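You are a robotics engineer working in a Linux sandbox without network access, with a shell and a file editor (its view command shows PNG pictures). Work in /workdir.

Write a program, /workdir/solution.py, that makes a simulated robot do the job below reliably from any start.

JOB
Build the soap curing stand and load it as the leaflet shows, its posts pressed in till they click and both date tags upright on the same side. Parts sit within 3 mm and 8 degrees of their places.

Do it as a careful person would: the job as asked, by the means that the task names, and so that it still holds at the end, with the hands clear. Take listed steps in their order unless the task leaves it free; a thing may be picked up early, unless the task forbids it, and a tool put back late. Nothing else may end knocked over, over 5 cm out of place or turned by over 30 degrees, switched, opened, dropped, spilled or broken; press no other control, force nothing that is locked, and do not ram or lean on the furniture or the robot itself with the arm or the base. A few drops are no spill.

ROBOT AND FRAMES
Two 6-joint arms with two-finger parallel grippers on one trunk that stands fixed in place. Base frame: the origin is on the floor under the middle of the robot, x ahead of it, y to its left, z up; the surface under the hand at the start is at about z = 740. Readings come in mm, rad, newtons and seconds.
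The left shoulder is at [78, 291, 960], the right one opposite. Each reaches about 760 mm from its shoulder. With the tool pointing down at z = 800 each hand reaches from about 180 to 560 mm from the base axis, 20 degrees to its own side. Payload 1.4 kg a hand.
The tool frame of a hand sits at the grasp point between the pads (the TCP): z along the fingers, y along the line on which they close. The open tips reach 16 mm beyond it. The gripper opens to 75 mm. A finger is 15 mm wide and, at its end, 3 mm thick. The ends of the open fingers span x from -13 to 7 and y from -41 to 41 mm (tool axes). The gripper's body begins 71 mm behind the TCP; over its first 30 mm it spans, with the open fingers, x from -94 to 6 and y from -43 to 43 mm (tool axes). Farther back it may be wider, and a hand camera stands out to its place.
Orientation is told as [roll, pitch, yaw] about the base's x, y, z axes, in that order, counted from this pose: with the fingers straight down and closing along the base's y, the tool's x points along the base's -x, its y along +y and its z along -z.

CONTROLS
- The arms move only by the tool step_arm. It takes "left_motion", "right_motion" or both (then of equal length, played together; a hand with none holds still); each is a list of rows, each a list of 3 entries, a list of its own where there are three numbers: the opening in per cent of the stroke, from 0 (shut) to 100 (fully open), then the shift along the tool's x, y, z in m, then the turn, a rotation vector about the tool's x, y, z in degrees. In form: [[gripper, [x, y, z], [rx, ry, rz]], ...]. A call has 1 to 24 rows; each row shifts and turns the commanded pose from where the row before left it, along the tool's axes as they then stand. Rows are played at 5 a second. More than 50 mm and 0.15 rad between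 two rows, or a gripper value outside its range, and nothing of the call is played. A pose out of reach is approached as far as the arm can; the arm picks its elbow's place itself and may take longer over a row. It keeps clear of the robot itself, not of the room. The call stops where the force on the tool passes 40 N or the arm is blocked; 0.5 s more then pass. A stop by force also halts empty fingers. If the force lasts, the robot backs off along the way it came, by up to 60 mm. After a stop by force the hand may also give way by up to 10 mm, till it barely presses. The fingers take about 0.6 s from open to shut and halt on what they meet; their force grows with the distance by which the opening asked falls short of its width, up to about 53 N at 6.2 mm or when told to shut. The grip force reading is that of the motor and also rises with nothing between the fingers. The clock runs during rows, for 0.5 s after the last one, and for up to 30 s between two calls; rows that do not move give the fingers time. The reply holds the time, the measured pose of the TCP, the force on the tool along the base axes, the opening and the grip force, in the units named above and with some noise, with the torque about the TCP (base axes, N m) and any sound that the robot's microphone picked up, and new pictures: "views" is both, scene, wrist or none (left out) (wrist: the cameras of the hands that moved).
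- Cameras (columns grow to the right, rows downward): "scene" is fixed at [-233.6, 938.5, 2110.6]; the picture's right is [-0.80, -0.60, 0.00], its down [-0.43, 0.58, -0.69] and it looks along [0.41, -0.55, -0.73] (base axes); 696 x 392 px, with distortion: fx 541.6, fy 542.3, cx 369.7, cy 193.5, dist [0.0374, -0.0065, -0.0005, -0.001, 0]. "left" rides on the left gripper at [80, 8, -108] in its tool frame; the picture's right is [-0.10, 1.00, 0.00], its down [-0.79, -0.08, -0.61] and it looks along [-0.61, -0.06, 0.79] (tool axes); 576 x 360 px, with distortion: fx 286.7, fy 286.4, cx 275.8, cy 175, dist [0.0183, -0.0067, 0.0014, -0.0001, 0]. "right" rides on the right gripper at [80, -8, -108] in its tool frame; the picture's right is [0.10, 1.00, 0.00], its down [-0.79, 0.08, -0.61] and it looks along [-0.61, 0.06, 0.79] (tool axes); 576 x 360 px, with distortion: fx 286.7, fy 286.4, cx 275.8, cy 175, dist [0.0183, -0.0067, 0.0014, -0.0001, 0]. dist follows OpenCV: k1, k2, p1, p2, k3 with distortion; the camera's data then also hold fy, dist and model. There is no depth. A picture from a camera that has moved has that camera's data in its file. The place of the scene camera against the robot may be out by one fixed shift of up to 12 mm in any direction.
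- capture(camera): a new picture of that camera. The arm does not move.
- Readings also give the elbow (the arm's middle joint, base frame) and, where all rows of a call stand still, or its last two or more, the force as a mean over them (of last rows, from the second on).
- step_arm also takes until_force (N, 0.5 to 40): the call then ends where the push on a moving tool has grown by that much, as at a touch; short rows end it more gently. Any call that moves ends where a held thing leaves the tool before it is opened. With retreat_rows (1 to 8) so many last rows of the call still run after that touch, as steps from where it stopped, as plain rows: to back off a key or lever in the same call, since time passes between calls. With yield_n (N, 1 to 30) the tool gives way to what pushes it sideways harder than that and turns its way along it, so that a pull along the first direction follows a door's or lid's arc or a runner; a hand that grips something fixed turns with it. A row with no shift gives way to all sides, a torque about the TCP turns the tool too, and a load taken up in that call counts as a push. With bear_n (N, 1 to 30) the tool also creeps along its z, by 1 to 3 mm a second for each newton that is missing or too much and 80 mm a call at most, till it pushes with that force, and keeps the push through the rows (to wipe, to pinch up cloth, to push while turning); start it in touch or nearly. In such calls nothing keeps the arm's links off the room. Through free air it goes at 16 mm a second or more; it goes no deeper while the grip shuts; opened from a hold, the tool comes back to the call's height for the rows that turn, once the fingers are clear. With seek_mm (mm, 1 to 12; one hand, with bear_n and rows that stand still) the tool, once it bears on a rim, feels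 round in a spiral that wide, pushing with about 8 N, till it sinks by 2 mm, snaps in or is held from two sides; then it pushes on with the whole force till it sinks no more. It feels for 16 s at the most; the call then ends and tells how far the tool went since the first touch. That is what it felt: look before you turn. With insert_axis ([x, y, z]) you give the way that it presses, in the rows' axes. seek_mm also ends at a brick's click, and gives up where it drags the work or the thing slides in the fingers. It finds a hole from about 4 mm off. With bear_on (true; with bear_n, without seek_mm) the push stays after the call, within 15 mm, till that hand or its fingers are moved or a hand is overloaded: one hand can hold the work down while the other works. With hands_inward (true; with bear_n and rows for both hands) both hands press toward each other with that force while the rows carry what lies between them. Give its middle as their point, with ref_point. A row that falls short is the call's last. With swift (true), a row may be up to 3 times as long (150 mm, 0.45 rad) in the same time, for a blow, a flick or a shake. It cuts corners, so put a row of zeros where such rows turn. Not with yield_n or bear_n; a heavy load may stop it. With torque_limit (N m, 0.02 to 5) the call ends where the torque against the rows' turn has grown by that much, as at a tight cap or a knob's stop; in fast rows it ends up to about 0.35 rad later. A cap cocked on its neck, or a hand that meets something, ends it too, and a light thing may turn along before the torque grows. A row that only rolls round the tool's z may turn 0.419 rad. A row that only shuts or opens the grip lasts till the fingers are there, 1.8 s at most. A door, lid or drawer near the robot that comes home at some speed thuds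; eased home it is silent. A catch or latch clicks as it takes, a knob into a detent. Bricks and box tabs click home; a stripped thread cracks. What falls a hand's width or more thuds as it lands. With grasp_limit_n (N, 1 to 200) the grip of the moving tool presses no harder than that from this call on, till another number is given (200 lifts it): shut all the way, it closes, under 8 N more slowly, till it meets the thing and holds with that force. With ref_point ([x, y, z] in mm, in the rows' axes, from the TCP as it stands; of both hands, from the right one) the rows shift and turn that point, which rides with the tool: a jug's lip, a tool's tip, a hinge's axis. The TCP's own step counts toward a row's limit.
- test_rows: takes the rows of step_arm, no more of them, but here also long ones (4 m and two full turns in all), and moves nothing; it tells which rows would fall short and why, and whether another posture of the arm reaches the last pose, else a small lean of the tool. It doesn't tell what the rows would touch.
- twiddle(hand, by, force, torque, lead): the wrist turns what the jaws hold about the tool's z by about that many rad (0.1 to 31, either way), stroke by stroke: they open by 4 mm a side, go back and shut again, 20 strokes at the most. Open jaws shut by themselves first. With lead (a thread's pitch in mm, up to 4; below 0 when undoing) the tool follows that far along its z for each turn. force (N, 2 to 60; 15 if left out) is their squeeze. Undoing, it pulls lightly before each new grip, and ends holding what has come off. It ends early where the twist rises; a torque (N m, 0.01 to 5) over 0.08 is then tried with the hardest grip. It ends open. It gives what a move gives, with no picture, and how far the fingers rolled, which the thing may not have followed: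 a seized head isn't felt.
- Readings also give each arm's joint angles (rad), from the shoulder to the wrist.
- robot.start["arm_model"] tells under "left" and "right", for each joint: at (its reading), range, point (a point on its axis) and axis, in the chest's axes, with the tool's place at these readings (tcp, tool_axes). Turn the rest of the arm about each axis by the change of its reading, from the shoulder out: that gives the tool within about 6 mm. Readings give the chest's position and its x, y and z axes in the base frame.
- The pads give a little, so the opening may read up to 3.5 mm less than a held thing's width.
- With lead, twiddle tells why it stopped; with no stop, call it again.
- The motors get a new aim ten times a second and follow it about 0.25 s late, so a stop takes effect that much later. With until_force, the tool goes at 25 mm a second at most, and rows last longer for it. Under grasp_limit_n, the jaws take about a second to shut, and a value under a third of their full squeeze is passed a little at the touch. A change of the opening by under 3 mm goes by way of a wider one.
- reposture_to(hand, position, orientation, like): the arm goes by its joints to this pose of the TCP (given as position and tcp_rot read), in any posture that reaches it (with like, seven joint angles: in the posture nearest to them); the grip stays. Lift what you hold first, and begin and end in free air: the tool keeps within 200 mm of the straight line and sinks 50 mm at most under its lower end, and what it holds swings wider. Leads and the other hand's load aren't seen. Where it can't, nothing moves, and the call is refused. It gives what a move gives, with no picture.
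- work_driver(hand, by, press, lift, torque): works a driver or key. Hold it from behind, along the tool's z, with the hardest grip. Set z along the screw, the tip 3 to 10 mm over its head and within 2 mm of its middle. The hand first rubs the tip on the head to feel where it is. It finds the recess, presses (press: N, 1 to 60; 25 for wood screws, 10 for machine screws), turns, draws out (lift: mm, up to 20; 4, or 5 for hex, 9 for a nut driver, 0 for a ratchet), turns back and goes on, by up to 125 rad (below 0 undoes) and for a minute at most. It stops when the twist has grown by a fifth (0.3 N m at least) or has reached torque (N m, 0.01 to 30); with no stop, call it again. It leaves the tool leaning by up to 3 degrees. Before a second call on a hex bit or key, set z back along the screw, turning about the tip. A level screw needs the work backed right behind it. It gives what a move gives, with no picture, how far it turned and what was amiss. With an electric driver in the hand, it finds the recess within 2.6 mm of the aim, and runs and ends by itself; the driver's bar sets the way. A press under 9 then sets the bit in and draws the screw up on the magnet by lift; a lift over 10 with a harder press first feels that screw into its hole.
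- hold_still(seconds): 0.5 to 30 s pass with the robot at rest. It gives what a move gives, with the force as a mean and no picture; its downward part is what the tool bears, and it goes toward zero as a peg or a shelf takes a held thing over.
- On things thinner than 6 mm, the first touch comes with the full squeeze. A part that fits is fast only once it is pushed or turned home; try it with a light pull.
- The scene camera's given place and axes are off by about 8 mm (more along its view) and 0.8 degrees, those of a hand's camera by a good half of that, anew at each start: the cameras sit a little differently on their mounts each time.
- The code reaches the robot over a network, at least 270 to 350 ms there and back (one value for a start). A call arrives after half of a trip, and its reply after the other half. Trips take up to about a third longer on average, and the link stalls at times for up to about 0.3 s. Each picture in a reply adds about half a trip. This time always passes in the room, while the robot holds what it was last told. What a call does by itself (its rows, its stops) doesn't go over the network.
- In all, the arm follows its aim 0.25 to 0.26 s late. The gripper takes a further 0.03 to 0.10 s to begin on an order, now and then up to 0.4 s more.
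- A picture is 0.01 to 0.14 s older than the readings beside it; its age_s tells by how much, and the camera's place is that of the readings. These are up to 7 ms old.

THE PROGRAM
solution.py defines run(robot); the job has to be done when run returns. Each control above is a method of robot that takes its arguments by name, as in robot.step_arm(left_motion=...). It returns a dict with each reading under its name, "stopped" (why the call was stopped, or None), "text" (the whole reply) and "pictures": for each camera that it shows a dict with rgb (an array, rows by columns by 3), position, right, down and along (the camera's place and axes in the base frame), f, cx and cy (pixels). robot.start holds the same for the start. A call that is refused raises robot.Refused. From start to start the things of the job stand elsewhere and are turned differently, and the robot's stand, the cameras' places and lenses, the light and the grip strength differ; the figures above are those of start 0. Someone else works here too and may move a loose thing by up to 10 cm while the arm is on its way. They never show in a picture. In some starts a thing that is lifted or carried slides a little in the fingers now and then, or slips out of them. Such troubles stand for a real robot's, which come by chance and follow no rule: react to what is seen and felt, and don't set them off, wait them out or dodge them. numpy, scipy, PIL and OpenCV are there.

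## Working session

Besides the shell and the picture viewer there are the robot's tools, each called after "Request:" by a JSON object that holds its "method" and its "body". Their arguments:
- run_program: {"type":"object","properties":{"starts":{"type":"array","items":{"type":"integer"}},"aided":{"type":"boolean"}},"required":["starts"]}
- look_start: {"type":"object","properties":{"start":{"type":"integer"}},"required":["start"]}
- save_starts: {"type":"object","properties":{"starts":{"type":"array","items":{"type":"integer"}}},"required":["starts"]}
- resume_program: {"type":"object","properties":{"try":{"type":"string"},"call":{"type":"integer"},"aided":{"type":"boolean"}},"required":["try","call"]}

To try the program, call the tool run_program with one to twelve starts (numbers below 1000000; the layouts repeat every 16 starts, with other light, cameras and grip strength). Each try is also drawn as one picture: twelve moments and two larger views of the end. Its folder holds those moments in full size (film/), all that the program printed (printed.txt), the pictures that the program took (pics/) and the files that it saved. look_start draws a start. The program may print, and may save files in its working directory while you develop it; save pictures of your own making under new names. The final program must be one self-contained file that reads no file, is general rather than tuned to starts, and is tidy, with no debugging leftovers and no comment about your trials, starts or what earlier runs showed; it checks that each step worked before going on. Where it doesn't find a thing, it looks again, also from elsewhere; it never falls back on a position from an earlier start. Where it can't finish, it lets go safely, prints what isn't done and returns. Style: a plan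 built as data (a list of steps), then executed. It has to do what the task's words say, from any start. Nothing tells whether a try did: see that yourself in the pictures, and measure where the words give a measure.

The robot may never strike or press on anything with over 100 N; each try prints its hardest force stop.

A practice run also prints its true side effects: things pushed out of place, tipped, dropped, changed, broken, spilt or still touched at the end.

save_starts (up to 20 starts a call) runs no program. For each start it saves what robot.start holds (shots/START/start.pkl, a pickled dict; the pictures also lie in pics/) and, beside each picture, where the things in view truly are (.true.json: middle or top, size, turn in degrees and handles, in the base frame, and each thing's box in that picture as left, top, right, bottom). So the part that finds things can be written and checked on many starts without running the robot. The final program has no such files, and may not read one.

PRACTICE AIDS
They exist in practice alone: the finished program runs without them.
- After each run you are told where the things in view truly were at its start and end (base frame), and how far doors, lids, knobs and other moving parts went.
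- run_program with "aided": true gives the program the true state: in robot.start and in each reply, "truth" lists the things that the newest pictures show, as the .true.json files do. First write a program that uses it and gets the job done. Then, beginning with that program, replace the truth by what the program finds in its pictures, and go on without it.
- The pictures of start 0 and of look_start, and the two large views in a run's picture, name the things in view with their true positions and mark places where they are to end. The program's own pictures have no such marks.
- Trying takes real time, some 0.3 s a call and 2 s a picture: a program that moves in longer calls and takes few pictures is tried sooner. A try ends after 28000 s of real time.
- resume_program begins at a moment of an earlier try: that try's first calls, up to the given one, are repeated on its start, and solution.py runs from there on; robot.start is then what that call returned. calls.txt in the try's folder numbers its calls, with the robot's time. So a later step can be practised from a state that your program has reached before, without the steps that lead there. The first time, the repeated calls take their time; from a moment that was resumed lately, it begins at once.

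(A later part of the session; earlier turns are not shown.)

```bash
cd /workdir; cat src/60_planner.py
```

```text
# -------------------------------------------------------------------------------- grasps

Grasp = namedtuple("Grasp", "pose width cost")
Move = namedtuple("Move", "cost thing arm grasp askew target seat")
BACK_OFF, RETREAT, LIFT = 58.0, 36.0, 26.0
REGRASP_COST, SWITCH_COST, ASKEW_COST = 3.5, 0.4, 0.09
# Fingers that close askew to a soap by so many degrees turn it square to themselves.
ASKEW = np.array([0, -10, 10, -20, 20, -30, 30, -40, 40])
# Degrees by which a tag leans in its slot, how far it then stays above its place, and the cost.
TAG_TILTS = ((0, 0, 0), (4.5, 0, 0.3), (9, 5, 1.0), (12, 6.5, 2.0))
# The fingers pass the opening that is asked by so much when they let go.
OVERSHOOT = 7.0
# How far below its origin the foot of a thing is.
FOOT = {"soap": 25, "tag": 20, "post": 53, "deck": 0}


def fan(closing, angles, width, cost, point, back):
    """Grasps that close along one axis of a thing and come at a point from several angles."""
    for angle in angles:
        approach = carry(turn(closing, angle), X if closing[2] else -Z)
        pose = shift(point - approach * back)
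        pose[:3, :3] = np.c_[np.cross(closing, approach), closing, approach]
        yield Grasp(pose, width, cost)


def soap_grasps(closing, cost):
    """Grasps over the middle of a soap, just inside its skin and, for a far reach, at a corner."""
    for pose, width, _ in fan(closing, np.arange(0, 180, 7.5), 2 * SOAP_HALF @ closing, cost, 0 * Z, 0):
        approach = pose[:3, 2]
        skin = max(15, np.min(SOAP_HALF / (abs(approach) + 1e-6)) - 5)
        corner = np.sign(approach.round(1)) * (SOAP_HALF - 9)
        for back, more in ((13 * approach, 0), (skin * approach, 0.3), (corner + 16 * approach, 1.5)):
            yield Grasp(shift(-back) @ pose, width, cost + more)


def post_grasps(height):
    """Grasps of a post at a height above its middle. Those that keep its foot in view cost less."""
    for grasp in fan(Y, np.arange(-52.5, 53, 7.5), 18, 0, height * Z, 2):
        x, _, z = carry(inverse(grasp.pose), -FOOT["post"] * Z)
        yield grasp._replace(cost=max(0, 18 - np.degrees(np.arctan2(80 - x, 108 + z))) / 8)


GRASPS = {"soap": [*soap_grasps(X, 0.7), *soap_grasps(Y, 0), *soap_grasps(Z, 0.2)],
          "tag": [grasp for y in (-12, -6, 0, 6, 12) for grasp in fan(X, range(-45, 46, 5), 3, 0, 12 * Z + y * Y, 8)],
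          "post": [*post_grasps(28), *post_grasps(12), *fan(Y, np.arange(-135, 136, 7.5), 18, 1.2, 20 * Z, 11)],
          "deck": [*fan(Y, np.arange(-52.5, 53, 7.5), 10, 0, 44 * Z, 5), *fan(X, np.arange(-30, 31, 7.5), 50, 0.4, 44 * Z, 5)]}
GRASPS["deck"] += [Grasp(turn(Z, 180) @ pose, *rest) for pose, *rest in GRASPS["deck"]]
SYMMETRIES = {"soap": [np.eye(4)] + [turn(axis, 180) for axis in (X, Y, Z)], "tag": [np.eye(4), turn(Z, 180)],
              "post": [turn(Z, yaw) for yaw in range(0, 360, 10)], "deck": [np.eye(4)]}
HAND_CORNERS = np.array([(7.5, 0, 16, 0), (-7, 0, 16, 0), (-94, 0, -71, 8), (87, 0, -117, 23)])


def opening_for(width, askew):
    """An opening that just lets the fingers pass a thing, which may stand askew to them."""
    return min(STROKE, width + 10 + 1.3 * abs(askew))


def release_for(width):
    """An opening that just frees a thing."""
    return min(STROKE, width + (5 if width < 6 else 8))


def entries(kind, goal):
    """The poses in which a thing may be let go in its seat, and what they cost.

    A tag may be left leaning in the top of its slot, from where it drops home.
    """
    if kind != "tag":
        return [(goal, 0)]
    return [(goal @ shift(-10 * Z) @ turn(Y, side * tilt) @ shift((10 + rise) * Z), cost)
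            for tilt, rise, cost in TAG_TILTS for side in {1, -1 if tilt else 1}]


def cheapest(moves):
    return min(filter(None, moves), key=lambda move: move.cost, default=None)


def backed(tools, distance):
    """Tool poses moved back and up from grasps."""
    tools = tools.copy()
    tools[..., :3, 3] += distance * unit(Z - tools[..., :3, 2])
    return tools


def swung(pose, yaw):
    """A pose turned about the vertical through its origin."""
    return moved(pose, np.r_[0, 0, 0, 0, 0, np.radians(yaw)])


def approach_poses(tools, back=BACK_OFF):
    """Tool poses of grasps, and on the ways to them and up from them."""
    return np.stack([tools, backed(tools, back / 2), backed(tools, back), shift(LIFT * Z) @ tools])


class Choices:
    """What it costs each arm to take or leave a thing with each grasp, at several resting poses.

    Reach is worked out for all of them at once, the room round the hand only by check.
    """

    def __init__(self, arms, table, kind, poses, grasps):
        self.arms, self.kind, self.poses = arms, kind, np.array(poses)
        self.grasps = grasps
        self.copies = np.array(SYMMETRIES[kind])[:, None] @ np.array([grasp.pose for grasp in self.grasps])
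        self.costs = np.full((len(poses), len(arms)) + self.copies.shape[:2], np.inf, np.float32)
        self.checked = set()
        upward = np.einsum("pi,sgij->psgj", self.poses[:, 2, :3], self.copies[:, :, :3, :3])
        row, copy, grasp = np.nonzero((upward[..., 2] < -0.48) & (abs(upward[..., 1]) < 0.5))
        tools = self.poses[row] @ self.copies[copy, grasp]
        corners = HAND_CORNERS[:, :3] @ np.swapaxes(tools[:, :3, :3], 1, 2) + tools[:, None, :3, 3]
        above = (corners[..., 2] - HAND_CORNERS[:, 3] - table.ground(corners)).min(1)
        lean = np.degrees(np.arctan2(-tools[:, 2, 0], -tools[:, 2, 2]))
        cost = np.array([each.cost for each in self.grasps])[grasp] + abs(lean - 18) / 90 + abs(tools[:, 2, 1]) + (abs(lean) > 56)
        for number, arm in enumerate(arms):
            room = arm.solve(tools)[1]
            self.costs[row, number, copy, grasp] = np.where((room > 0) & (above > 2),
                                                            cost + (1 - room / 30).clip(0) ** 2, np.inf)

    def check(self, row, obstacles, real=None, askew=0, leaving=False):
        """Strikes out the grasps at one pose for which there is no room. real is the thing as it stands."""
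        self.checked.add(row)
        itself = Obstacles([real or Thing(self.kind, "", self.poses[row])])
        widths = np.array([grasp.width for grasp in self.grasps])
        self.costs[row, ..., widths + bool(askew) * (10 + 0.7 * abs(askew)) > STROKE] = np.inf
        if askew:
            pads = (self.poses[row] @ self.copies @ (0, 0, 14, 1))[..., :3]
            self.costs[row, :, itself.gaps(pads) > -3] = np.inf
        for (arm, costs), width in itertools.product(zip(self.arms, self.costs[row]), set(widths)):
            some = np.isfinite(costs) & (widths == width)
            if some.any():
                joints, room = arm.solve(approach_poses(self.poses[row] @ self.copies[some],
                                                        RETREAT if leaving else BACK_OFF))
                balls = hand_balls(release_for(width) + OVERSHOOT if leaving else opening_for(width, askew))
                gap = obstacles.clearance(arm, joints.reshape(-1, 6), balls).reshape(room.shape).min(0)
                own = itself.clearance(arm, joints[:3].reshape(-1, 6), balls).reshape(3, -1).min(0)
                costs[some] += np.where((room.min(0) > -3) & (gap > 2 * (not leaving)) & (own > 1.5), (1.5 - gap / 6).clip(0), np.inf)

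    def shun(self, failures):
        """Makes grasps dearer that are like those which have failed, given as arms and tool poses."""
        for arm, tool in failures:
            rows = np.nonzero(norm(self.poses[:, :3, 3] - tool[:3, 3]) < 60)[0]
            likeness = np.einsum("pij,sgjk,ik->psg", self.poses[rows, :3, :3], self.copies[..., :3, :3], tool[:3, :3])
            if arm in self.arms:
                self.costs[rows, self.arms.index(arm)] += 0.8 * np.exp(12 * (likeness - 3))

    def best(self):
        """Rows of poses by columns of arm and grasp, whichever way round the thing is taken."""
        return self.costs.min(2).reshape(len(self.poses), -1)

    def choice(self, row, column):
        """The arm, the grasp, and the symmetry by which it fits the pose."""
        number, grasp = divmod(column, len(self.grasps))
        return self.arms[number], self.grasps[grasp], SYMMETRIES[self.kind][self.costs[row, number, :, grasp].argmin()]


class Planner:
    """Finds how to take one thing to a goal, if need be by setting it down on the way."""

    def __init__(self, arms, table, thing, others):
        self.table, self.thing = table, thing
        self.obstacles = Obstacles(others, table.fixtures + table.holders)
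        self.holder = next((arm for arm in arms if arm.load is thing), None)
        self.askew = ASKEW if thing.kind == "soap" and not self.holder else ASKEW[:1]
        if self.holder:
            self.arms, self.grasps = [self.holder], [Grasp(inverse(self.holder.hold), self.holder.span, 0)]
            self.source = self.choices([thing.pose])
            self.source.costs[:], self.source.costs[0, 0, 0, 0], self.source.checked = np.inf, 0, {0}
        else:
            self.arms, self.grasps = arms, GRASPS[thing.kind]
            self.source = self.choices([swung(thing.pose, askew) for askew in self.askew])
            self.source.check(0, self.obstacles)

    def choices(self, poses):
        choices = Choices(self.arms, self.table, self.thing.kind, poses, self.grasps)
        choices.shun(self.thing.failures)
        return choices

    def resting_poses(self, any_stance=False):
        """Poses in which the thing could be set down, on the freest spots of table and mat."""
        table, thing = self.table, self.thing
        if thing.kind == "deck":
            spots = [thing.position] + [table.origin + (x, y, 0) for x in (-150, -138) for y in (-25, 0, 25)]
            return [level(np.r_[spot[:2], MAT_Z], yaw) for spot in spots for yaw in (0, 180)]
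        grid = floor_plan(table.origin[:2] + (TABLE_X[0], -TABLE_Y), (540, 1200), 15, MAT_Z + 14).reshape(-1, 3)
        raised_things = Obstacles(self.obstacles.things, table.holders + table.fixtures[2:])
        free = np.minimum(raised_things.gaps(grid, far=110.0), table.inside(grid, TABLE_X, TABLE_Y) + 10)
        distance = np.min([norm((grid - arm.chain.shoulder)[:, :2]) for arm in self.arms], 0)
        free[(abs(table.inside(grid, MAT_X, MAT_Y)) < 42) | (distance > 620) | (free < 40) | (grid[:, 0] < 270)] = 0
        free[table.inside(grid, TABLE_X, TABLE_Y) < 70] = 0
        poses = []
        while free.max() > 0 and len(poses) < 1300:
            spot = grid[free.argmax()]
            free[norm(grid - spot) < 50] = 0
            for stance, height, yaws in STANCES[thing.kind][thing.kind != "soap" and not any_stance:]:
                poses += [level(np.r_[spot[:2], table.ground(spot) + height], yaw) @ stance
                          for yaw in range(0, 180 if thing.kind == "soap" else 360, 15)]
        return poses

    def check_stop(self, stops, row):
        """Strikes out a resting pose, or grasps at it, if other things are too near."""
        points = carry(stops.poses[row], surface_points(self.thing))
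        points[:, 2] = np.maximum(points[:, 2], MAT_Z + 8)
        if self.obstacles.gaps(points).min() < 9:
            stops.costs[row] = np.inf
        stops.check(row, self.obstacles)

    def move_aside(self, places=(), any_stance=False):
        """The cheapest move that sets the thing down well away from some places, or None."""
        poses = [pose for pose in self.resting_poses(any_stance)
                 if all(norm(pose[:3, 3] - place) > 190 for place in places)]
        if not poses:
            return None
        stops = self.choices(poses)
        extra = norm(stops.poses[:, :3, 3] - self.thing.position) / 400 + (abs(stops.poses[:, 2, 2]) < 0.5)
        while True:
            totals = stops.best() + self.source.best()[0] + extra[:, None]
            row, column = np.unravel_index(totals.argmin(), totals.shape)
            if not np.isfinite(totals.min()):
                return None
            if row in stops.checked:
                return self.joined(0, stops, row, column, totals.min())
            self.check_stop(stops, row)

    def drag_nearer(self):
        """A move that draws a soap towards a shoulder with the shut fingertips on its top, or None."""
        thing, moves = self.thing, []
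        if thing.kind != "soap" or abs(thing.pose[2, :3]).max() < 0.98:
            return None
        spots = carry(thing.pose, CORNERS * (SOAP_HALF - 8)) + 8 * Z
        spots = spots[spots[:, 2].argsort()[4:]]
        for arm, turned, length in itertools.product(self.arms, range(-60, 61, 15), (35, 60)):
            facing = heading(thing.position - arm.chain.shoulder)
            way = carry(turn(Z, facing + turned), -length * X)
            swept = carry(thing.pose, surface_points(thing)) + np.linspace(way / 3, way + 25 * unit(way), 4)[:, None]
            swept[..., 2] = np.maximum(swept[..., 2], thing.position[2] + 3)
            if self.obstacles.gaps(swept).min() < 4 or self.table.inside(swept, TABLE_X, TABLE_Y).min() < 10:
                continue
            tools = np.array([hand_pose(spot, facing + yaw, lean) @ shift(-FINGERTIP - Z) for spot in spots
                              for yaw in range(-45, 46, 15) for lean in (15, 30, 42, 51, 60)])
            poses = np.concatenate([approach_poses(tools)[:3], [shift(way * part) @ tools for part in (0.5, 1)]])
            joints, room = arm.solve(poses)
            gaps = self.obstacles.clearance(arm, joints.reshape(-1, 6), hand_balls(0)).reshape(room.shape).min(0)
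            worth = np.minimum(gaps - 2, room.min(0)) + 2 * tools[:, 2, 2] ** 2
            if worth.max() > 0:
                grasp = Grasp(inverse(thing.pose) @ tools[worth.argmax()], 0, 0)
                cost = -worth.max() - length * np.cos(np.radians(turned)) / 4
                moves.append(Move(cost, thing, arm, grasp, 0, shift(way) @ thing.pose, None))
        return cheapest(moves)

    def joined(self, first, stops, row, column, cost):
        arm, grasp, taken = self.source.choice(first, column)
        target = stops.poses[row] @ stops.choice(row, column)[2] @ inverse(taken)
        return Move(cost, self.thing, arm, grasp._replace(pose=taken @ grasp.pose), self.askew[first], target, None)

    def is_taken(self, goal):
        """Whether a loose thing lies where this one is to go."""
        loose = [other for other in self.obstacles.things if not other.seat and other.kind != "base"]
        return bool(loose) and Obstacles(loose).gaps(carry(goal, surface_points(self.thing))).min() < 1

    def move_to(self, seat, goal, active, direct):
        """The first move of the cheapest way to a seat whose pose is the goal, or None."""
        if self.is_taken(goal):
            return None
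        moves = [(self.move_into(seat, pose, active, direct), cost) for pose, cost in entries(seat.kind, goal)]
        return cheapest(move._replace(cost=move.cost + cost) for move, cost in moves if move)

    def move_into(self, seat, goal, active, direct):
        """The same for one pose in the seat. Stops on the way are checked only once they are chosen."""
        stops = self.choices([goal] + ([] if direct else self.resting_poses()))
        stops.check(0, self.obstacles, leaving=True)
        tall = (stops.poses[:, 2, 3] > MAT_Z + 27) * (self.thing.kind == "soap") * 0.7
        switch = np.repeat([SWITCH_COST * (arm is not active) for arm in self.arms], len(stops.grasps))
        costs = stops.best()
        while True:
            rest = np.r_[0, np.full(len(costs) - 1, np.inf)]
            for _ in range(0 if direct else 3):
                by_grasp = (costs + rest[:, None]).min(0)
                rest[1:] = (REGRASP_COST + tall + (costs + by_grasp).min(1))[1:]
            by_grasp = (costs + rest[:, None]).min(0)
            totals = self.source.best() + by_grasp + switch + ASKEW_COST * abs(self.askew)[:, None]
            first, column = np.unravel_index(totals.argmin(), totals.shape)
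            if not np.isfinite(totals.min()):
                return None
            if first not in self.source.checked:
                self.source.check(first, self.obstacles, self.thing, self.askew[first])
                continue
            rows = [(costs[:, column] + rest).argmin()]
            while rows[-1] and len(rows) < 5:
                rows.append((costs[:, (costs[rows[-1]] + by_grasp).argmin()] + rest).argmin())
            if stops.checked.issuperset(rows):
                move = self.joined(first, stops, rows[0], column, totals.min())
                return move._replace(seat=None if rows[0] else seat)
            for row in set(rows) - stops.checked:
                self.check_stop(stops, row)
                costs[row] = stops.costs[row].min(1).ravel()
```

```bash
cd /workdir; cat src/70_scene.py
```

```text
# ----------------------------------------------------------------- knowing where things are

Seat = namedtuple("Seat", "kind colour tray offset")
STOCK = {("soap", "honey"): 3, ("soap", "rose"): 3, ("soap", "clay"): 3, ("soap", "charcoal"): 3,
         ("tag", "blue"): 1, ("tag", "orange"): 1, ("post", "wood"): 4}
# Hand poses for the survey: x and y from the base (y to the arm's own side), z, yaw, lean and roll.
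SURVEY = ((-200, 120, 990, -10, 0, 0), (-120, 230, 930, -75, 10, 0), (-190, 40, 920, -15, 35, 10),
          (-110, -60, 950, 65, 0, 0), (-150, 150, 925, -20, -15, -12), (-230, 100, 940, -40, 25, -15),
          (-200, 400, 1000, 0, 0, 0), (-60, 250, 1000, 45, 0, 0), (-60, 430, 980, -45, 5, 0),
          (-170, 200, 1000, 70, 0, 0))
IN_VIEW = np.array([-23.0, 0.0, 174.0])


def best_fit(pictures, thing, starts, prior, reaches, others):
    """The best of the fits from several starting poses; the first one wins a near tie."""
    fits = [fit_edges(pictures, thing, start, prior, reaches, others) for start in starts]
    return max(fits, key=lambda fit: merit(fit) * (1.15 if fit is fits[0] else 1))


def has_shifted(known, seen):
    """Whether a tray is seen farther from its known pose than the cameras can be off."""
    return norm((seen - known)[:2, 3]) > 4 or abs(heading(inverse(known)[:3, :3] @ seen[:3, 0])) > 1.2


def tipped(pose):
    """Poses of a thing that has stayed as it was, or has tipped to one side."""
    return [pose] + [shift(way * sideways) @ moved(pose, np.r_[0, 0, 0, np.cross(Z, way) * np.radians(tilt)])
                     for way in spokes(4) @ pose[:3, :3].T for tilt, sideways in ((25, 7), (48, 10), (70, 10))]


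class Scene:
    """Both arms and all that is known about the table."""

    def __init__(self, robot, seats):
        self.arms = [Arm(robot, "right", -1), Arm(robot, "left", 1)]
        self.seats, self.active = seats, self.arms[1]
        self.table, self.trays, self.things, self.lost = None, {}, [], []
        self.pressed, self.margin = set(), 22

    def others(self, thing):
        return [other for other in self.things if other is not thing]

    def holder(self, thing):
        return next((arm for arm in self.arms if arm.load is thing), None)

    def obstacles(self, but=None):
        if self.table is None:
            return Obstacles([], [(shift((500, 0, TABLE_Z)), (800, 1200, 6)), PLATFORM])
        return Obstacles(self.others(but), self.table.fixtures + self.table.holders)

    def seat_pose(self, seat):
        return self.trays[seat.tray].pose @ shift(seat.offset)

    def travel(self, arm, joints):
        """Takes a hand to joint readings over a free way, once the other hand is parked."""
        if arm is not self.active:
            self.park(self.active)
            self.active = arm
        way = np.vstack([arm.joints, route(arm, joints, self.obstacles(arm.load), self.margin)])
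        if arm.play(way[1:]):
            self.margin += 12
            reached = norm(way - arm.joints).argmin()
            arm.play(way[max(0, reached - 3):reached + 1][::-1])
            raise Trouble("the arm was stopped on its way")

    def go(self, arm, pose):
        joints, room = arm.solve(pose)
        if room < -9:
            raise Trouble("a place is out of reach")
        self.travel(arm, joints)

    def park(self, arm):
        self.travel(arm, arm.chain.solve(hand_pose((250, arm.side * 440, 1020), arm.side * 25, 12))[0])

    def first_sight(self):
        """Looks from above till base and deck are seen."""
        for side, x, y in ((0, 300, -150), (0, 260, -50), (0, 350, -240), (1, 300, 0), (0, 380, -120), (1, 260, 80)):
            arm = self.arms[side]
            arm.opening = 0
            self.go(arm, hand_pose((x, y, 1010)))
            picture = arm.look()
            trays = spot_trays(picture)
            if trays:
                return picture, trays
        raise Trouble("base and deck were not found")

    def survey(self):
        """Looks over the table with both hands, calibrates the arms and finds all parts."""
        self.active.opening = 0
        picture, trays = self.first_sight()
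        pictures = [picture]
        sightings = [sighting(picture, tray, fit) for tray, fit in zip(trays, sight_trays(picture, trays))]
        calibrate(self.arms, trays, sightings)
        for arm in self.arms:
            for x, y, z, yaw, lean, roll in SURVEY:
                wish, home = np.r_[trays[0].position[:2] + (x, arm.side * y), z], (330, arm.side * 200, 940)
                poses = [hand_pose(at, arm.side * yaw, lean, arm.side * roll) for at in np.linspace(wish, home, 11)]
                for pose in [pose for pose in poses if arm.solve(pose)[1] > 3][:1]:
                    self.go(arm, pose)
                    pictures.append(arm.look())
                    sightings += [sighting(pictures[-1], tray, fit)
                                  for tray, fit in zip(trays, sight_trays(pictures[-1], trays))
                                  if share(fit) > 0.6 and fit.support > 90]
                    calibrate(self.arms, trays, sightings)
            arm.fingertip = find_fingertip([picture for picture in pictures if picture.arm is arm])
            calibrate(self.arms, trays, sightings)
        for picture in pictures:
            picture.update()
        for tray in trays:
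            face_slot(tray, pictures)
        self.table, self.things = Table(pictures, trays[0]), list(trays)
        self.trays = {tray.kind: tray for tray in trays}
        search = Search(pictures, self.table, self.table.origin, 700)
        posts, bar = search.find_posts(self.things)
        self.things += posts
        self.table.holders += [bar] if posts else []
        self.lost = [Thing(kind, colour, shift(self.table.origin)) for (kind, colour), count in STOCK.items()
                     for _ in range(count - len(posts) * (kind == "post"))]
        self.pick_out(search, fallen=False)
        for thing in self.things[2:]:
            thing.pose = refit(pictures, thing, spread((5, 5, 3), (5, 5, 8)), (4, 3, 2, 2), self.things).pose
            if thing.kind == "tag":
                stand = level(np.r_[thing.position[:2], MAT_Z + 8], heading(thing.pose[:3, 0]))
                self.table.holders.append((stand, np.array([13.0, 19.0, 8.0])))

    def pick_out(self, search, fallen=True):
        """Takes those of the lost things into stock that a search shows."""
        for tray in [thing for thing in self.lost if thing.kind in TRAY_TOP]:
            others = [thing for thing in self.things if not thing.seat]
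            for found in search.find(tray.kind, tray.colour, 1, others, fallen):
                turns = [found.pose @ turn(Z, yaw) for yaw in (0, 180)]
                self.restore(tray, min(turns, key=lambda pose: apart(pose, tray.pose)[1]))
        for kind, colour in STOCK:
            wanted = [thing for thing in self.lost if (thing.kind, thing.colour) == (kind, colour)]
            if wanted:
                hints = [tipped(thing.pose) for thing in wanted if fallen]
                for found, thing in zip(search.find(kind, colour, len(wanted), self.things, fallen, hints), wanted):
                    self.restore(thing, found.pose)

    def restore(self, thing, pose):
        """Notes where a lost thing has been found."""
        self.lost.remove(thing)
        self.things.append(thing)
        self.note_pose(thing, pose)

    def note_pose(self, thing, pose):
        """Notes where a resting thing is, and whether that is in one of its seats."""
        if thing.kind == "base":
            pose = level(np.r_[pose[:2, 3], MAT_Z], heading(pose[:3, 0]))
        self.carry_along(thing, pose @ inverse(thing.pose))
        thing.seat = next((seat for seat in self.seats if self.sits(thing, seat)), None)
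        if thing.seat:
            self.snap(thing, thing.seat)

    def snap(self, thing, seat):
        """Notes that a thing which is about in a seat has just the seat's pose."""
        goals = [self.seat_pose(seat) @ turned for turned in SYMMETRIES[thing.kind]]
        self.carry_along(thing, min(goals, key=lambda goal: apart(goal, thing.pose)[1]) @ inverse(thing.pose))

    def carry_along(self, thing, step):
        """Notes that a thing has moved, with all that sits in it."""
        thing.pose = step @ thing.pose
        for other in self.things:
            if other.seat and other.seat.tray == thing.kind:
                self.carry_along(other, step)

    def sits(self, thing, seat, goal=None):
        """Whether a thing sits in a seat. A post only counts once it has been pressed in."""
        if seat[:2] != (thing.kind, thing.colour) or thing.kind == "post" and seat not in self.pressed:
            return False
        goal = self.seat_pose(seat) if goal is None else goal
        angle = min(apart(goal @ turned, thing.pose)[1] for turned in SYMMETRIES[thing.kind])
        return norm(thing.position - goal[:3, 3]) < 5.5 and angle < (1.7 if thing.kind == "deck" else 9)

    def mislay(self, thing):
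        """Notes that a thing isn't where it was thought to be."""
        thing.seat = None
        self.things.remove(thing)
        self.lost.append(thing)

    def look_at(self, place, count, rise=0):
        """Pictures of a place, from viewpoints as far apart as can be reached."""
        pictures, obstacles, balls, views = [], self.obstacles(), hand_balls(STROKE), []
        for arm in self.arms:
            facing = heading(place - arm.chain.shoulder)
            tools = np.array([hand_pose(place, facing + yaw, lean) @ shift(-IN_VIEW * stretch - rise * Z)
                              for yaw in range(-90, 91, 15) for lean in (-10, 5, 20, 35) for stretch in (1, 1.4)])
            joints, room = arm.solve(tools)
            good = (room > 8) & (tools[:, 2, 3] > 885) & (obstacles.clearance(arm, joints, balls, 30.0) > 25)
            views += [(arm, tool, unit((tool @ arm.eye)[:3, 3] - place)) for tool in tools[good]]

        def worth(view):
            arm, tool, direction = view
            novelty = min([norm(direction - unit(picture.pose[:3, 3] - place)) for picture in pictures] + [0.6])
            return novelty - 0.25 * (arm is not self.active) - norm(tool[:3, 3] - place) / 900 + 0.3 * direction[2]

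        for _ in range(count if views else 0):
            arm, tool, _ = max(views, key=worth)
            arm.opening = 0
            self.go(arm, tool)
            pictures.append(arm.look())
        return pictures

    def take_stock(self, pictures):
        """Refits the things that the pictures show well and returns them. Notes those that have gone.

        What sits under the deck or in a lost tray is left as it is known.
        """
        seen, deck = [], self.trays["deck"]
        for thing in sorted(self.things + self.lost, key=lambda thing: thing.kind not in TRAY_TOP):
            tray = thing.seat and self.trays[thing.seat.tray]
            if self.holder(thing) or tray in self.lost or tray and deck.seat and deck not in (thing, tray):
                continue
            near = [picture for picture in pictures if norm(picture.pose[:3, 3] - thing.position) < 430]
            fit = refit(near, thing, spread(3, 2), (5, 4, 3, 2), self.things)
            if fit.samples < (200 if thing.kind == "base" else 50):
                continue
            seen.append(thing)
            if thing in self.lost:
                if share(fit) > SURE[thing.kind] + 0.04 * (thing.kind == "soap"):
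                    self.restore(thing, fit.pose)
                    thing.vouched = True
            elif self.has_gone(thing, fit, near):
                self.mislay(thing)
            elif share(fit) > SURE[thing.kind] and (thing.kind != "base" or has_shifted(thing.pose, fit.pose)):
                self.note_pose(thing, fit.pose)
        return seen

    def has_gone(self, thing, fit, pictures):
        """Whether a thing has left its place. One that sits in a seat keeps its colour there when it tips."""
        if thing.seat and thing.kind != "post":
            return share(fit) < 0.35
        pale = thing.kind != "base" and filling(pictures, thing, self.others(thing)) < 0.7
        return share(fit) < (0.35 if pale else 0.12 if thing.kind == "post" else 0.24)

    def inspect(self, things):
        """Looks at things till each has been seen well."""
        for _ in range(3):
            if things:
                seen = self.take_stock(self.look_at(np.mean([thing.position for thing in things], 0), 2))
                things = [thing for thing in things if thing not in seen]

    def find_lost(self):
        """Looks for lost things where they were last, then all over the table."""
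        places = [self.table.origin + (x, y, 20) for y in (-440, -220, 0, 220, 440) for x in (-130, 90)]
        tried = []
        while self.lost and places:
            fresh = [thing for thing in self.lost if thing not in tried]
            places.sort(key=lambda place: -norm(place - self.lost[0].position))
            place = np.r_[fresh[0].position[:2], self.floor_under(fresh[0]) + 20] if fresh else places.pop()
            tried += fresh[:1]
            pictures = self.look_at(place, 3, 20 if fresh else 40)
            self.take_stock(pictures)
            self.pick_out(Search(pictures, self.table, place, 200, self.trays["deck"].position[2] + 110))
        if self.lost:
            raise Trouble("not found: " + ", ".join(thing.name for thing in self.lost))

    def floor_under(self, thing):
        """The height of what a thing would fall on."""
        deck = self.trays["deck"]
        return deck.position[2] if deck.covers(thing.position, 0) else MAT_Z

    def doubt(self, thing):
        """Has a thing looked for anew which one picture doesn't show, unless several have just shown it."""
        if not thing.vouched:
            self.mislay(thing)
            raise Trouble(f"the {thing.name} is not seen in its place")

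    def confirm(self, picture, thing):
        """Finds a resting thing in a close picture. Raises Trouble if it isn't about where it was."""
        steps = [(0, 0)] + [(x, y) for x in (-12, 0, 12) for y in (-12, 0, 12) if x or y]
        starts = [shift((x, y, 0)) @ thing.pose for x, y in steps]
        near = [other for other in self.others(thing) if norm(other.position - thing.position) < 260]
        fit = best_fit([picture], thing, starts, spread((8, 8, 2), (1.5, 1.5, 6)), (10, 7, 5, 3, 2, 2), near)
        if share(fit) > 0.36 and fit.support > 14:
            thing.pose = fit.pose
        else:
            self.doubt(thing)
        return fit

    def sight_tray(self, picture, tray, start):
        """The tray's pose as this picture has it, or None if it shows too little of it."""
        others, prior, reaches = self.others(tray), spread((3, 3, 2.5), 0.6), (8, 6, 4, 3, 2, 2)
        fit = fit_edges([picture], tray, start, prior, reaches, others)
        if share(fit) < 0.5 and fit.samples > 60:
            starts = [shift((x, y, 0)) @ start for x in (0, -10, 10) for y in (0, -10, 10)]
            fit = best_fit([picture], tray, starts, spread((6, 6, 2.5), (0.6, 0.6, 3)), (12, 10) + reaches, others)
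            if share(fit) < 0.33:
                self.doubt(tray)
        return fit.pose if share(fit) > 0.4 and fit.samples > 25 else None
```

```bash
cd /workdir; cat src/80_job.py src/90_plan.py
```

```text
# ------------------------------------------------------------------------- moving things

SQUEEZE = {"soap": 25, "tag": 25, "post": 50, "deck": 50}
# How exactly a thing has to meet its seat, and how deep the seats are.
PLAY = {"soap": 0.8, "tag": 0.6, "post": 0.6, "deck": 1.2}
SEAT_DEPTH = 12.0
DRAG_PRESS, PATIENCE = 7.0, 14


class Handling:
    """One move: takes a thing and leaves it in its seat, or on the table."""

    def __init__(self, scene, move):
        self.scene, self.move, self.arm, self.thing = scene, move, move.arm, move.thing
        self.target, self.anchor, self.depth = move.target, move.arm.hold, SEAT_DEPTH
        if move.seat:
            self.tray = scene.trays[move.seat.tray]
            self.in_tray = inverse(self.tray.pose) @ move.target
            self.depth -= self.in_tray[2, 3] - move.seat.offset[2]

    def carry_out(self):
        """The deck hides the base once it is held, so the base is sighted before."""
        if self.move.grasp.width == 0:
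            self.drag()
            return
        if self.thing.kind == "deck" and self.move.seat and not self.arm.load:
            self.scene.go(self.arm, shift(LIFT * Z) @ self.target @ self.move.grasp.pose)
            self.aim(self.arm.look())
        if self.arm.load or self.take():
            self.scene.go(self.arm, self.tool_at(LIFT))
            if self.move.seat:
                self.insert()
            else:
                self.lower()
            self.leave()

    def grasp_pose(self):
        return swung(self.thing.pose, self.move.askew) @ self.move.grasp.pose

    def widest_opening(self):
        """The fingers open wider than they must where there is room."""
        least, obstacles = opening_for(self.move.grasp.width, self.move.askew), self.scene.obstacles(self.thing)
        joints = self.arm.solve(approach_poses(self.grasp_pose())[:3])[0]
        gaps = [obstacles.clearance(self.arm, joints, hand_balls(min(STROKE, least + more))).min() for more in (0, 6, 12)]
        return min(STROKE, least + 6 * sum(gap > min(7, gaps[0] - 0.1) for gap in gaps[1:]))

    def approach(self, pose):
        """Moves gently to a pose. The joints' friction may stop the move, but not twice at one spot."""
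        arm = self.arm
        for _ in range(4):
            before = arm.pose
            stopped = arm.slide(pose, pace=5, until_force=18)
            if apart(arm.pose, pose)[0] < 4:
                return
            if not stopped:
                arm.slide(arm.pose, onward=True)
            if apart(before, arm.pose)[0] < 3:
                break
        arm.slide(backed(arm.pose, RETREAT), pace=8)
        raise Trouble(f"the fingers met something at the {self.thing.name}")

    def take(self):
        """Grips the thing and lifts it. Returns False if it stands otherwise than the move was planned for."""
        arm, thing, grasp, planned = self.arm, self.thing, self.move.grasp, self.thing.pose
        arm.opening = self.widest_opening()
        self.scene.go(arm, backed(self.grasp_pose(), BACK_OFF))
        self.scene.confirm(arm.look(), thing)
        distance, angle = apart(planned, thing.pose)
        if distance > 9 or angle > 8:
            return False
        if arm.opening - grasp.width < 9:
            self.approach(backed(self.grasp_pose(), 34))
            self.scene.confirm(arm.look(), thing)
            arm.settle(backed(self.grasp_pose(), 30), 16 * Z, 0.7)
        self.approach(self.grasp_pose())
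        astray = difference(self.grasp_pose(), arm.pose) * (1, 0, 1, 0, 1, 0)
        arm.grip(0, SQUEEZE[thing.kind])
        if not max(0.8, grasp.width - 4.5) < arm.width < grasp.width + 3:
            arm.grip(opening_for(grasp.width, self.move.askew))
            arm.slide(backed(arm.pose, BACK_OFF), pace=10)
            self.scene.mislay(thing)
            raise Trouble(f"the {thing.name} was not gripped well")
        self.anchor = inverse(grasp.pose @ twist(astray))
        arm.load, arm.hold, arm.span = thing, self.anchor, arm.width
        thing.seat, thing.vouched = None, False
        arm.slide(shift(LIFT * Z) @ arm.pose, pace=7)
        return True

    def sight_load(self, picture):
        """Finds how the thing sits in the fingers, in which it may have slid down or swung."""
        arm, thing, tool = self.arm, self.thing, picture.tool
        prior, reaches = spread((2, 0.5, 2), (1, 2, 1), tool[:3, :3]), (8, 6, 4, 3, 2, 2)
        near = [other for other in self.scene.others(thing) if other.kind in TRAY_TOP or other.seat]
        for drops, swings, sides in (((0, 6, 12, 18, -6), (0, 9, -9, 18, -18), (0,)),
                                     ((0, 9, 18, 27), range(-48, 49, 12), (-8, 0, 8))):
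            starts = [shift(-drop * Z) @ tool @ shift(side * X) @ turn(Y, swing) @ self.anchor
                      for drop, swing, side in itertools.product(drops, swings, sides)]
            fit = best_fit([picture], thing, starts, prior, reaches, near)
            if share(fit) > 0.5:
                break
        if share(fit) > 0.36:
            if max(apart(tool @ self.anchor, fit.pose)) > 3:
                fit = fit_edges([picture], thing, fit.pose, prior, reaches[2:], near)
                self.anchor = inverse(tool) @ fit.pose
            arm.hold = inverse(tool) @ fit.pose
        thing.pose = tool @ arm.hold
        return fit

    def aim(self, picture):
        """Finds the seat as this picture has it, if it shows enough of the tray."""
        seen = self.scene.sight_tray(picture, self.tray, self.target @ inverse(self.in_tray))
        if seen is not None:
            self.target = seen @ self.in_tray
        return seen is not None

    def sight(self):
        picture = self.arm.look()
        self.sight_load(picture)
        if self.move.seat and self.thing.kind != "deck":
            self.aim(picture)

    def tool_at(self, height, offset=(0, 0)):
        """The tool's pose when the thing is so high above its target."""
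        return shift(np.r_[offset, height]) @ self.target @ inverse(self.arm.hold)

    def height(self):
        return (self.arm.pose @ self.arm.hold)[2, 3] - self.target[2, 3]

    def sink(self, height):
        """Moves straight down or up to a height. Returns how far the thing stays above it."""
        arm = self.arm
        aimed = (arm.aim @ arm.hold)[2, 3] - self.target[2, 3]
        arm.slide(shift((height - aimed) * Z) @ arm.aim, pace=3.5, onward=True)
        return self.height() - height

    def line_up(self):
        """Brings the thing upright above its target, however it has come to sit in the fingers."""
        for _ in range(3):
            self.sight()
            distance, angle = apart(self.tool_at(self.height()), self.arm.pose)
            if distance < 6 and angle < 4:
                return
            joints, room = self.arm.solve(np.array([self.tool_at(height) for height in (0, LIFT)]))
            gap = self.scene.obstacles(self.thing).clearance(self.arm, joints, hand_balls(self.arm.width)).min()
            if room.min() < -6 or gap < -3:
                raise Trouble(f"the {self.thing.name} has moved too far in the fingers")
            if self.height() < self.depth + 4:
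                self.sink(LIFT)
            self.arm.slide(self.tool_at(LIFT - 4), pace=6)

    def insert(self):
        """Lowers the thing into its seat. Where it meets the rim, it looks again and tries beside."""
        arm, thing = self.arm, self.thing
        self.line_up()
        for attempt in range(18):
            offset = spokes(8)[attempt * 3 % 8, :2] * max(0, attempt - 1) ** 0.5 * PLAY[thing.kind]
            foot = carry(arm.hold, -FOOT[thing.kind] * self.target[2, :3])
            arm.settle(self.tool_at(self.depth + 3.5, offset), foot, PLAY[thing.kind])
            if self.push_home():
                self.scene.pressed.add(self.move.seat)
                return
            self.sink(self.depth + 4)
            if max(apart(self.tool_at(self.height()), arm.pose)) > 6:
                self.line_up()
        self.sink(LIFT)
        raise Trouble(f"the {thing.name} does not go into its place")

    def push_home(self):
        """Lowers the thing by steps. Where it stays behind, a look tells the rim from the seat.

        A post has to click, or to stand the hardest push at its full depth.
        """
        arm, post = self.arm, self.thing.kind == "post"
        arm.heard = ""
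        for height in self.depth - np.array((5, 10, 15, 21, 27) if post else (5, 10, 15, 19)):
            self.sink(height)
            if post and "snap" in arm.heard:
                return True
            if self.height() > max(height, 0) + 2.8:
                self.sight()
                if self.height() > 0.7 * self.depth:
                    return False
            if height < 0 and self.height() < 0.3 * self.depth and not post:
                break
        if not post:
            self.sight()
        return self.height() < 1 + self.depth / 4 and apart(self.target, arm.pose @ arm.hold)[1] < 6

    def lower(self):
        """Lowers the thing till the table bears it."""
        self.line_up()
        for height in (3, -3, -7, -11):
            if self.sink(height) > 2.5 and height < 0:
                break

    def leave(self):
        """Lets go, backs off and checks that the thing stands as it should."""
        arm, thing, seat = self.arm, self.thing, self.move.seat
        if (arm.pose - arm.aim)[2, 3] > 4.5:
            self.sink(self.height() - 2)
        thing.pose, thing.seat, arm.load = arm.pose @ arm.hold, seat, None
        if seat:
            self.scene.snap(thing, seat)
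            self.target = self.target @ inverse(self.in_tray) @ inverse(self.tray.pose) @ thing.pose
            self.in_tray = inverse(self.tray.pose) @ thing.pose
        arm.grip(release_for(self.move.grasp.width))
        arm.slide(backed(arm.pose, RETREAT), pace=8)
        picture = arm.look()
        if not seat:
            self.scene.confirm(picture, thing)
            return
        if thing.kind != "deck":
            self.aim(picture)
        fit = fit_edges([picture], thing, self.target, spread(2, 2), (6, 4, 3, 2, 2), self.scene.others(thing))
        if share(fit) < 0.45 or not self.scene.sits(Thing(thing.kind, thing.colour, fit.pose), seat, self.target):
            self.scene.inspect([thing])
        self.tray.vouched = False
        if not thing.seat:
            raise Trouble(f"the {thing.name} does not sit in its place")

    def drag(self):
        """Presses the fingertips on the thing and draws it along. A standing soap falls over by that."""
        arm, thing = self.arm, self.thing
        way = shift(self.target[:3, 3] - thing.position)
        arm.opening = 0
        self.scene.go(arm, backed(self.grasp_pose(), BACK_OFF))
        self.scene.confirm(arm.look(), thing)
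        self.approach(shift(8 * Z) @ self.grasp_pose())
        arm.slide(shift(-DRAG_PRESS * Z) @ self.grasp_pose(), pace=4)
        arm.slide(way @ arm.aim, pace=4, onward=True)
        arm.slide(shift(LIFT * Z) @ arm.pose, pace=8)
        thing.pose, thing.failures, thing.vouched = way @ thing.pose, [], False
        self.scene.mislay(thing)


class Job:
    """Works through the steps of a plan."""

    def __init__(self, robot, plan):
        self.scene = Scene(robot, [seat for step in plan for seat in step.seats])
        self.troubles = (Trouble, robot.Refused)

    def open_seats(self, *steps):
        """The empty seats of the first of these steps that has any."""
        for step in steps:
            seats = [seat for seat in step.seats if all(thing.seat != seat for thing in self.scene.things)]
            if seats:
                return seats
        return []

    def planner(self, thing, without=()):
        scene = self.scene
        return Planner(scene.arms, scene.table, thing, [other for other in scene.others(thing) if other not in without])

    def next_move(self, seats):
        """Shares the loose things out among the seats and chooses the move to make first."""
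        scene, pairs, direct = self.scene, [], {}
        for arm in scene.arms:
            if arm.load:
                return self.onward_move(arm, seats)
        for kind, colour in sorted({seat[:2] for seat in seats}):
            own = [seat for seat in seats if seat[:2] == (kind, colour)]
            loose = [thing for thing in scene.things if (thing.kind, thing.colour, thing.seat) == (kind, colour, None)]
            for thing in loose:
                planner = self.planner(thing)
                for seat in own:
                    move = planner.move_to(seat, scene.seat_pose(seat), scene.active, True)
                    far = 8 + norm(thing.position - scene.seat_pose(seat)[:3, 3]) / 300
                    direct[thing, seat] = (move.cost if move else far), move
            pairs += min((list(zip(things, own)) for things in itertools.permutations(loose, len(own))),
                         key=lambda share_out: sum(direct[pair][0] for pair in share_out))
        # Far posts go in first, since near ones would be in the way.
        pairs.sort(key=lambda pair: direct[pair][0] - (pair[1].kind == "post") * scene.seat_pose(pair[1])[0, 3] / 25)
        for thing, seat in pairs:
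            cost, move = direct[thing, seat]
            if cost > REGRASP_COST:
                move = self.planner(thing).move_to(seat, scene.seat_pose(seat), scene.active, False)
            if len(thing.failures) > 3:
                move = self.planner(thing).drag_nearer() or move
            if move:
                return move
        for thing, seat in pairs:
            move = self.clearing_move(thing, seat) or self.planner(thing).drag_nearer()
            if move:
                return move
        scene.inspect([pairs[0][0]])
        raise Trouble(f"the {pairs[0][0].name} can't be taken")

    def onward_move(self, arm, seats):
        """A move for a thing that is still held: to a seat, or else to the table for a new grip."""
        scene, thing = self.scene, arm.load
        thing.pose = arm.pose @ arm.hold
        planner = self.planner(thing)
        move = cheapest(planner.move_to(seat, scene.seat_pose(seat), arm, True)
                        for seat in seats if seat[:2] == (thing.kind, thing.colour))
        if move is None or thing.kind in ("soap", "deck") and len(thing.failures) % 2 == 0:
            move = planner.move_aside() or move or planner.move_aside(any_stance=True)
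        if move is None:
            raise Trouble(f"there is no place for the {thing.name}")
        return move

    def clearing_move(self, thing, seat):
        """A move that takes away a loose soap which leaves the thing or the hand no room."""
        scene = self.scene
        loose = [other for other in scene.others(thing) if other.kind == "soap" and not other.seat]
        move = self.planner(thing, loose).move_to(seat, scene.seat_pose(seat), scene.active, False)
        if move:
            tools = approach_poses(np.array([swung(thing.pose, move.askew), move.target]) @ move.grasp.pose)
            joints = move.arm.solve(tools.reshape(-1, 4, 4))[0]
            balls = hand_balls(opening_for(move.grasp.width, move.askew))
            for other in loose:
                gap = min(Obstacles([other]).clearance(move.arm, joints, balls).min(),
                          Obstacles([other]).gaps(carry(move.target, surface_points(thing))).min())
                aside = self.planner(other).move_aside([thing.position, move.target[:3, 3]]) if gap < 3 else None
                if aside:
                    return aside
        return None

    def make(self, move):
        """Makes a move, and notes how the hand stood if it fails."""
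        try:
            Handling(self.scene, move).carry_out()
        except Dropped:
            raise
        except self.troubles:
            move.thing.failures.append((move.arm, move.arm.pose))
            raise

    def attempt(self, action, *arguments):
        """The result of an action, or False if something went wrong in it."""
        try:
            return action(*arguments)
        except self.troubles as trouble:
            print(f"Trying again: {trouble}")
            if isinstance(trouble, Dropped):
                self.scene.mislay(trouble.thing)
            return False

    def advance(self, steps):
        """Makes the next move for these steps. With none left, returns whether all is seen to be well."""
        scene = self.scene
        scene.find_lost()
        if self.open_seats(*steps):
            self.make(self.next_move(self.open_seats(*steps)))
            return False
        scene.inspect([thing for thing in scene.things if thing.seat in steps[-1].seats])
        return not self.open_seats(*steps)

    def work_off(self, steps):
        """Fills the seats of the last step, and any of the steps before that have come empty."""
        most, tries = 0, 0
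        while not self.attempt(self.advance, steps):
            seated = sum(bool(thing.seat) for thing in self.scene.things)
            most, tries = max(most, seated), 0 if seated > most else tries + 1
            if tries > PATIENCE:
                raise Trouble("too many tries have failed")

    def withdraw(self):
        """Sets down what a hand may still hold, and takes the hands out of the way."""
        for arm in self.scene.arms:
            if arm.load:
                self.make(self.onward_move(arm, []))
        self.scene.park(self.scene.active)
        return True


# ------------------------------------------------------------------------------ the plan

Step = namedtuple("Step", "title seats")


def pockets(tray, *colours):
    """A tray's six pockets from left to right, as seen from the side with the slot."""
    height = TRAY_TOP[tray] - POCKET_DEPTH + SOAP_HALF[2]
    return [Seat("soap", colour, tray, (0, y, height)) for colour, y in zip(colours, POCKETS_Y)]


def slot(tray, colour):
    return [Seat("tag", colour, tray, (SLOT_X, 0, TRAY_TOP[tray] - SLOT_DEPTH + TAG_HALF[2]))]


PLAN = [
    Step("stand the lower soaps in the base",
         pockets("base", "charcoal", "clay", "charcoal", "clay", "charcoal", "clay")),
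    Step("put the blue tag into the base", slot("base", "blue")),
    Step("press the four posts in till they click",
         [Seat("post", "wood", "base", (x, y, PLATE_TOP["base"] + POST_BODY / 2)) for x, y in HOLES.values()]),
    Step("set the deck on the posts, its slot above that of the base",
         [Seat("deck", "wood", "base", (0, 0, PLATE_TOP["base"] + POST_BODY))]),
    Step("stand the upper soaps in the deck",
         pockets("deck", "rose", "honey", "rose", "honey", "rose", "honey")),
    Step("put the orange tag into the deck", slot("deck", "orange")),
]


def run(robot):
    job = Job(robot, PLAN)
    try:
        job.scene.survey()
        for count in range(len(PLAN)):
            job.work_off(PLAN[:count + 1])
    except job.troubles as trouble:
        print(f"Stopped: {trouble}")
        print("Not done:", "; ".join(step.title for step in PLAN if job.open_seats(step)))
    for _ in range(4):
        if job.attempt(job.withdraw):
            return
```

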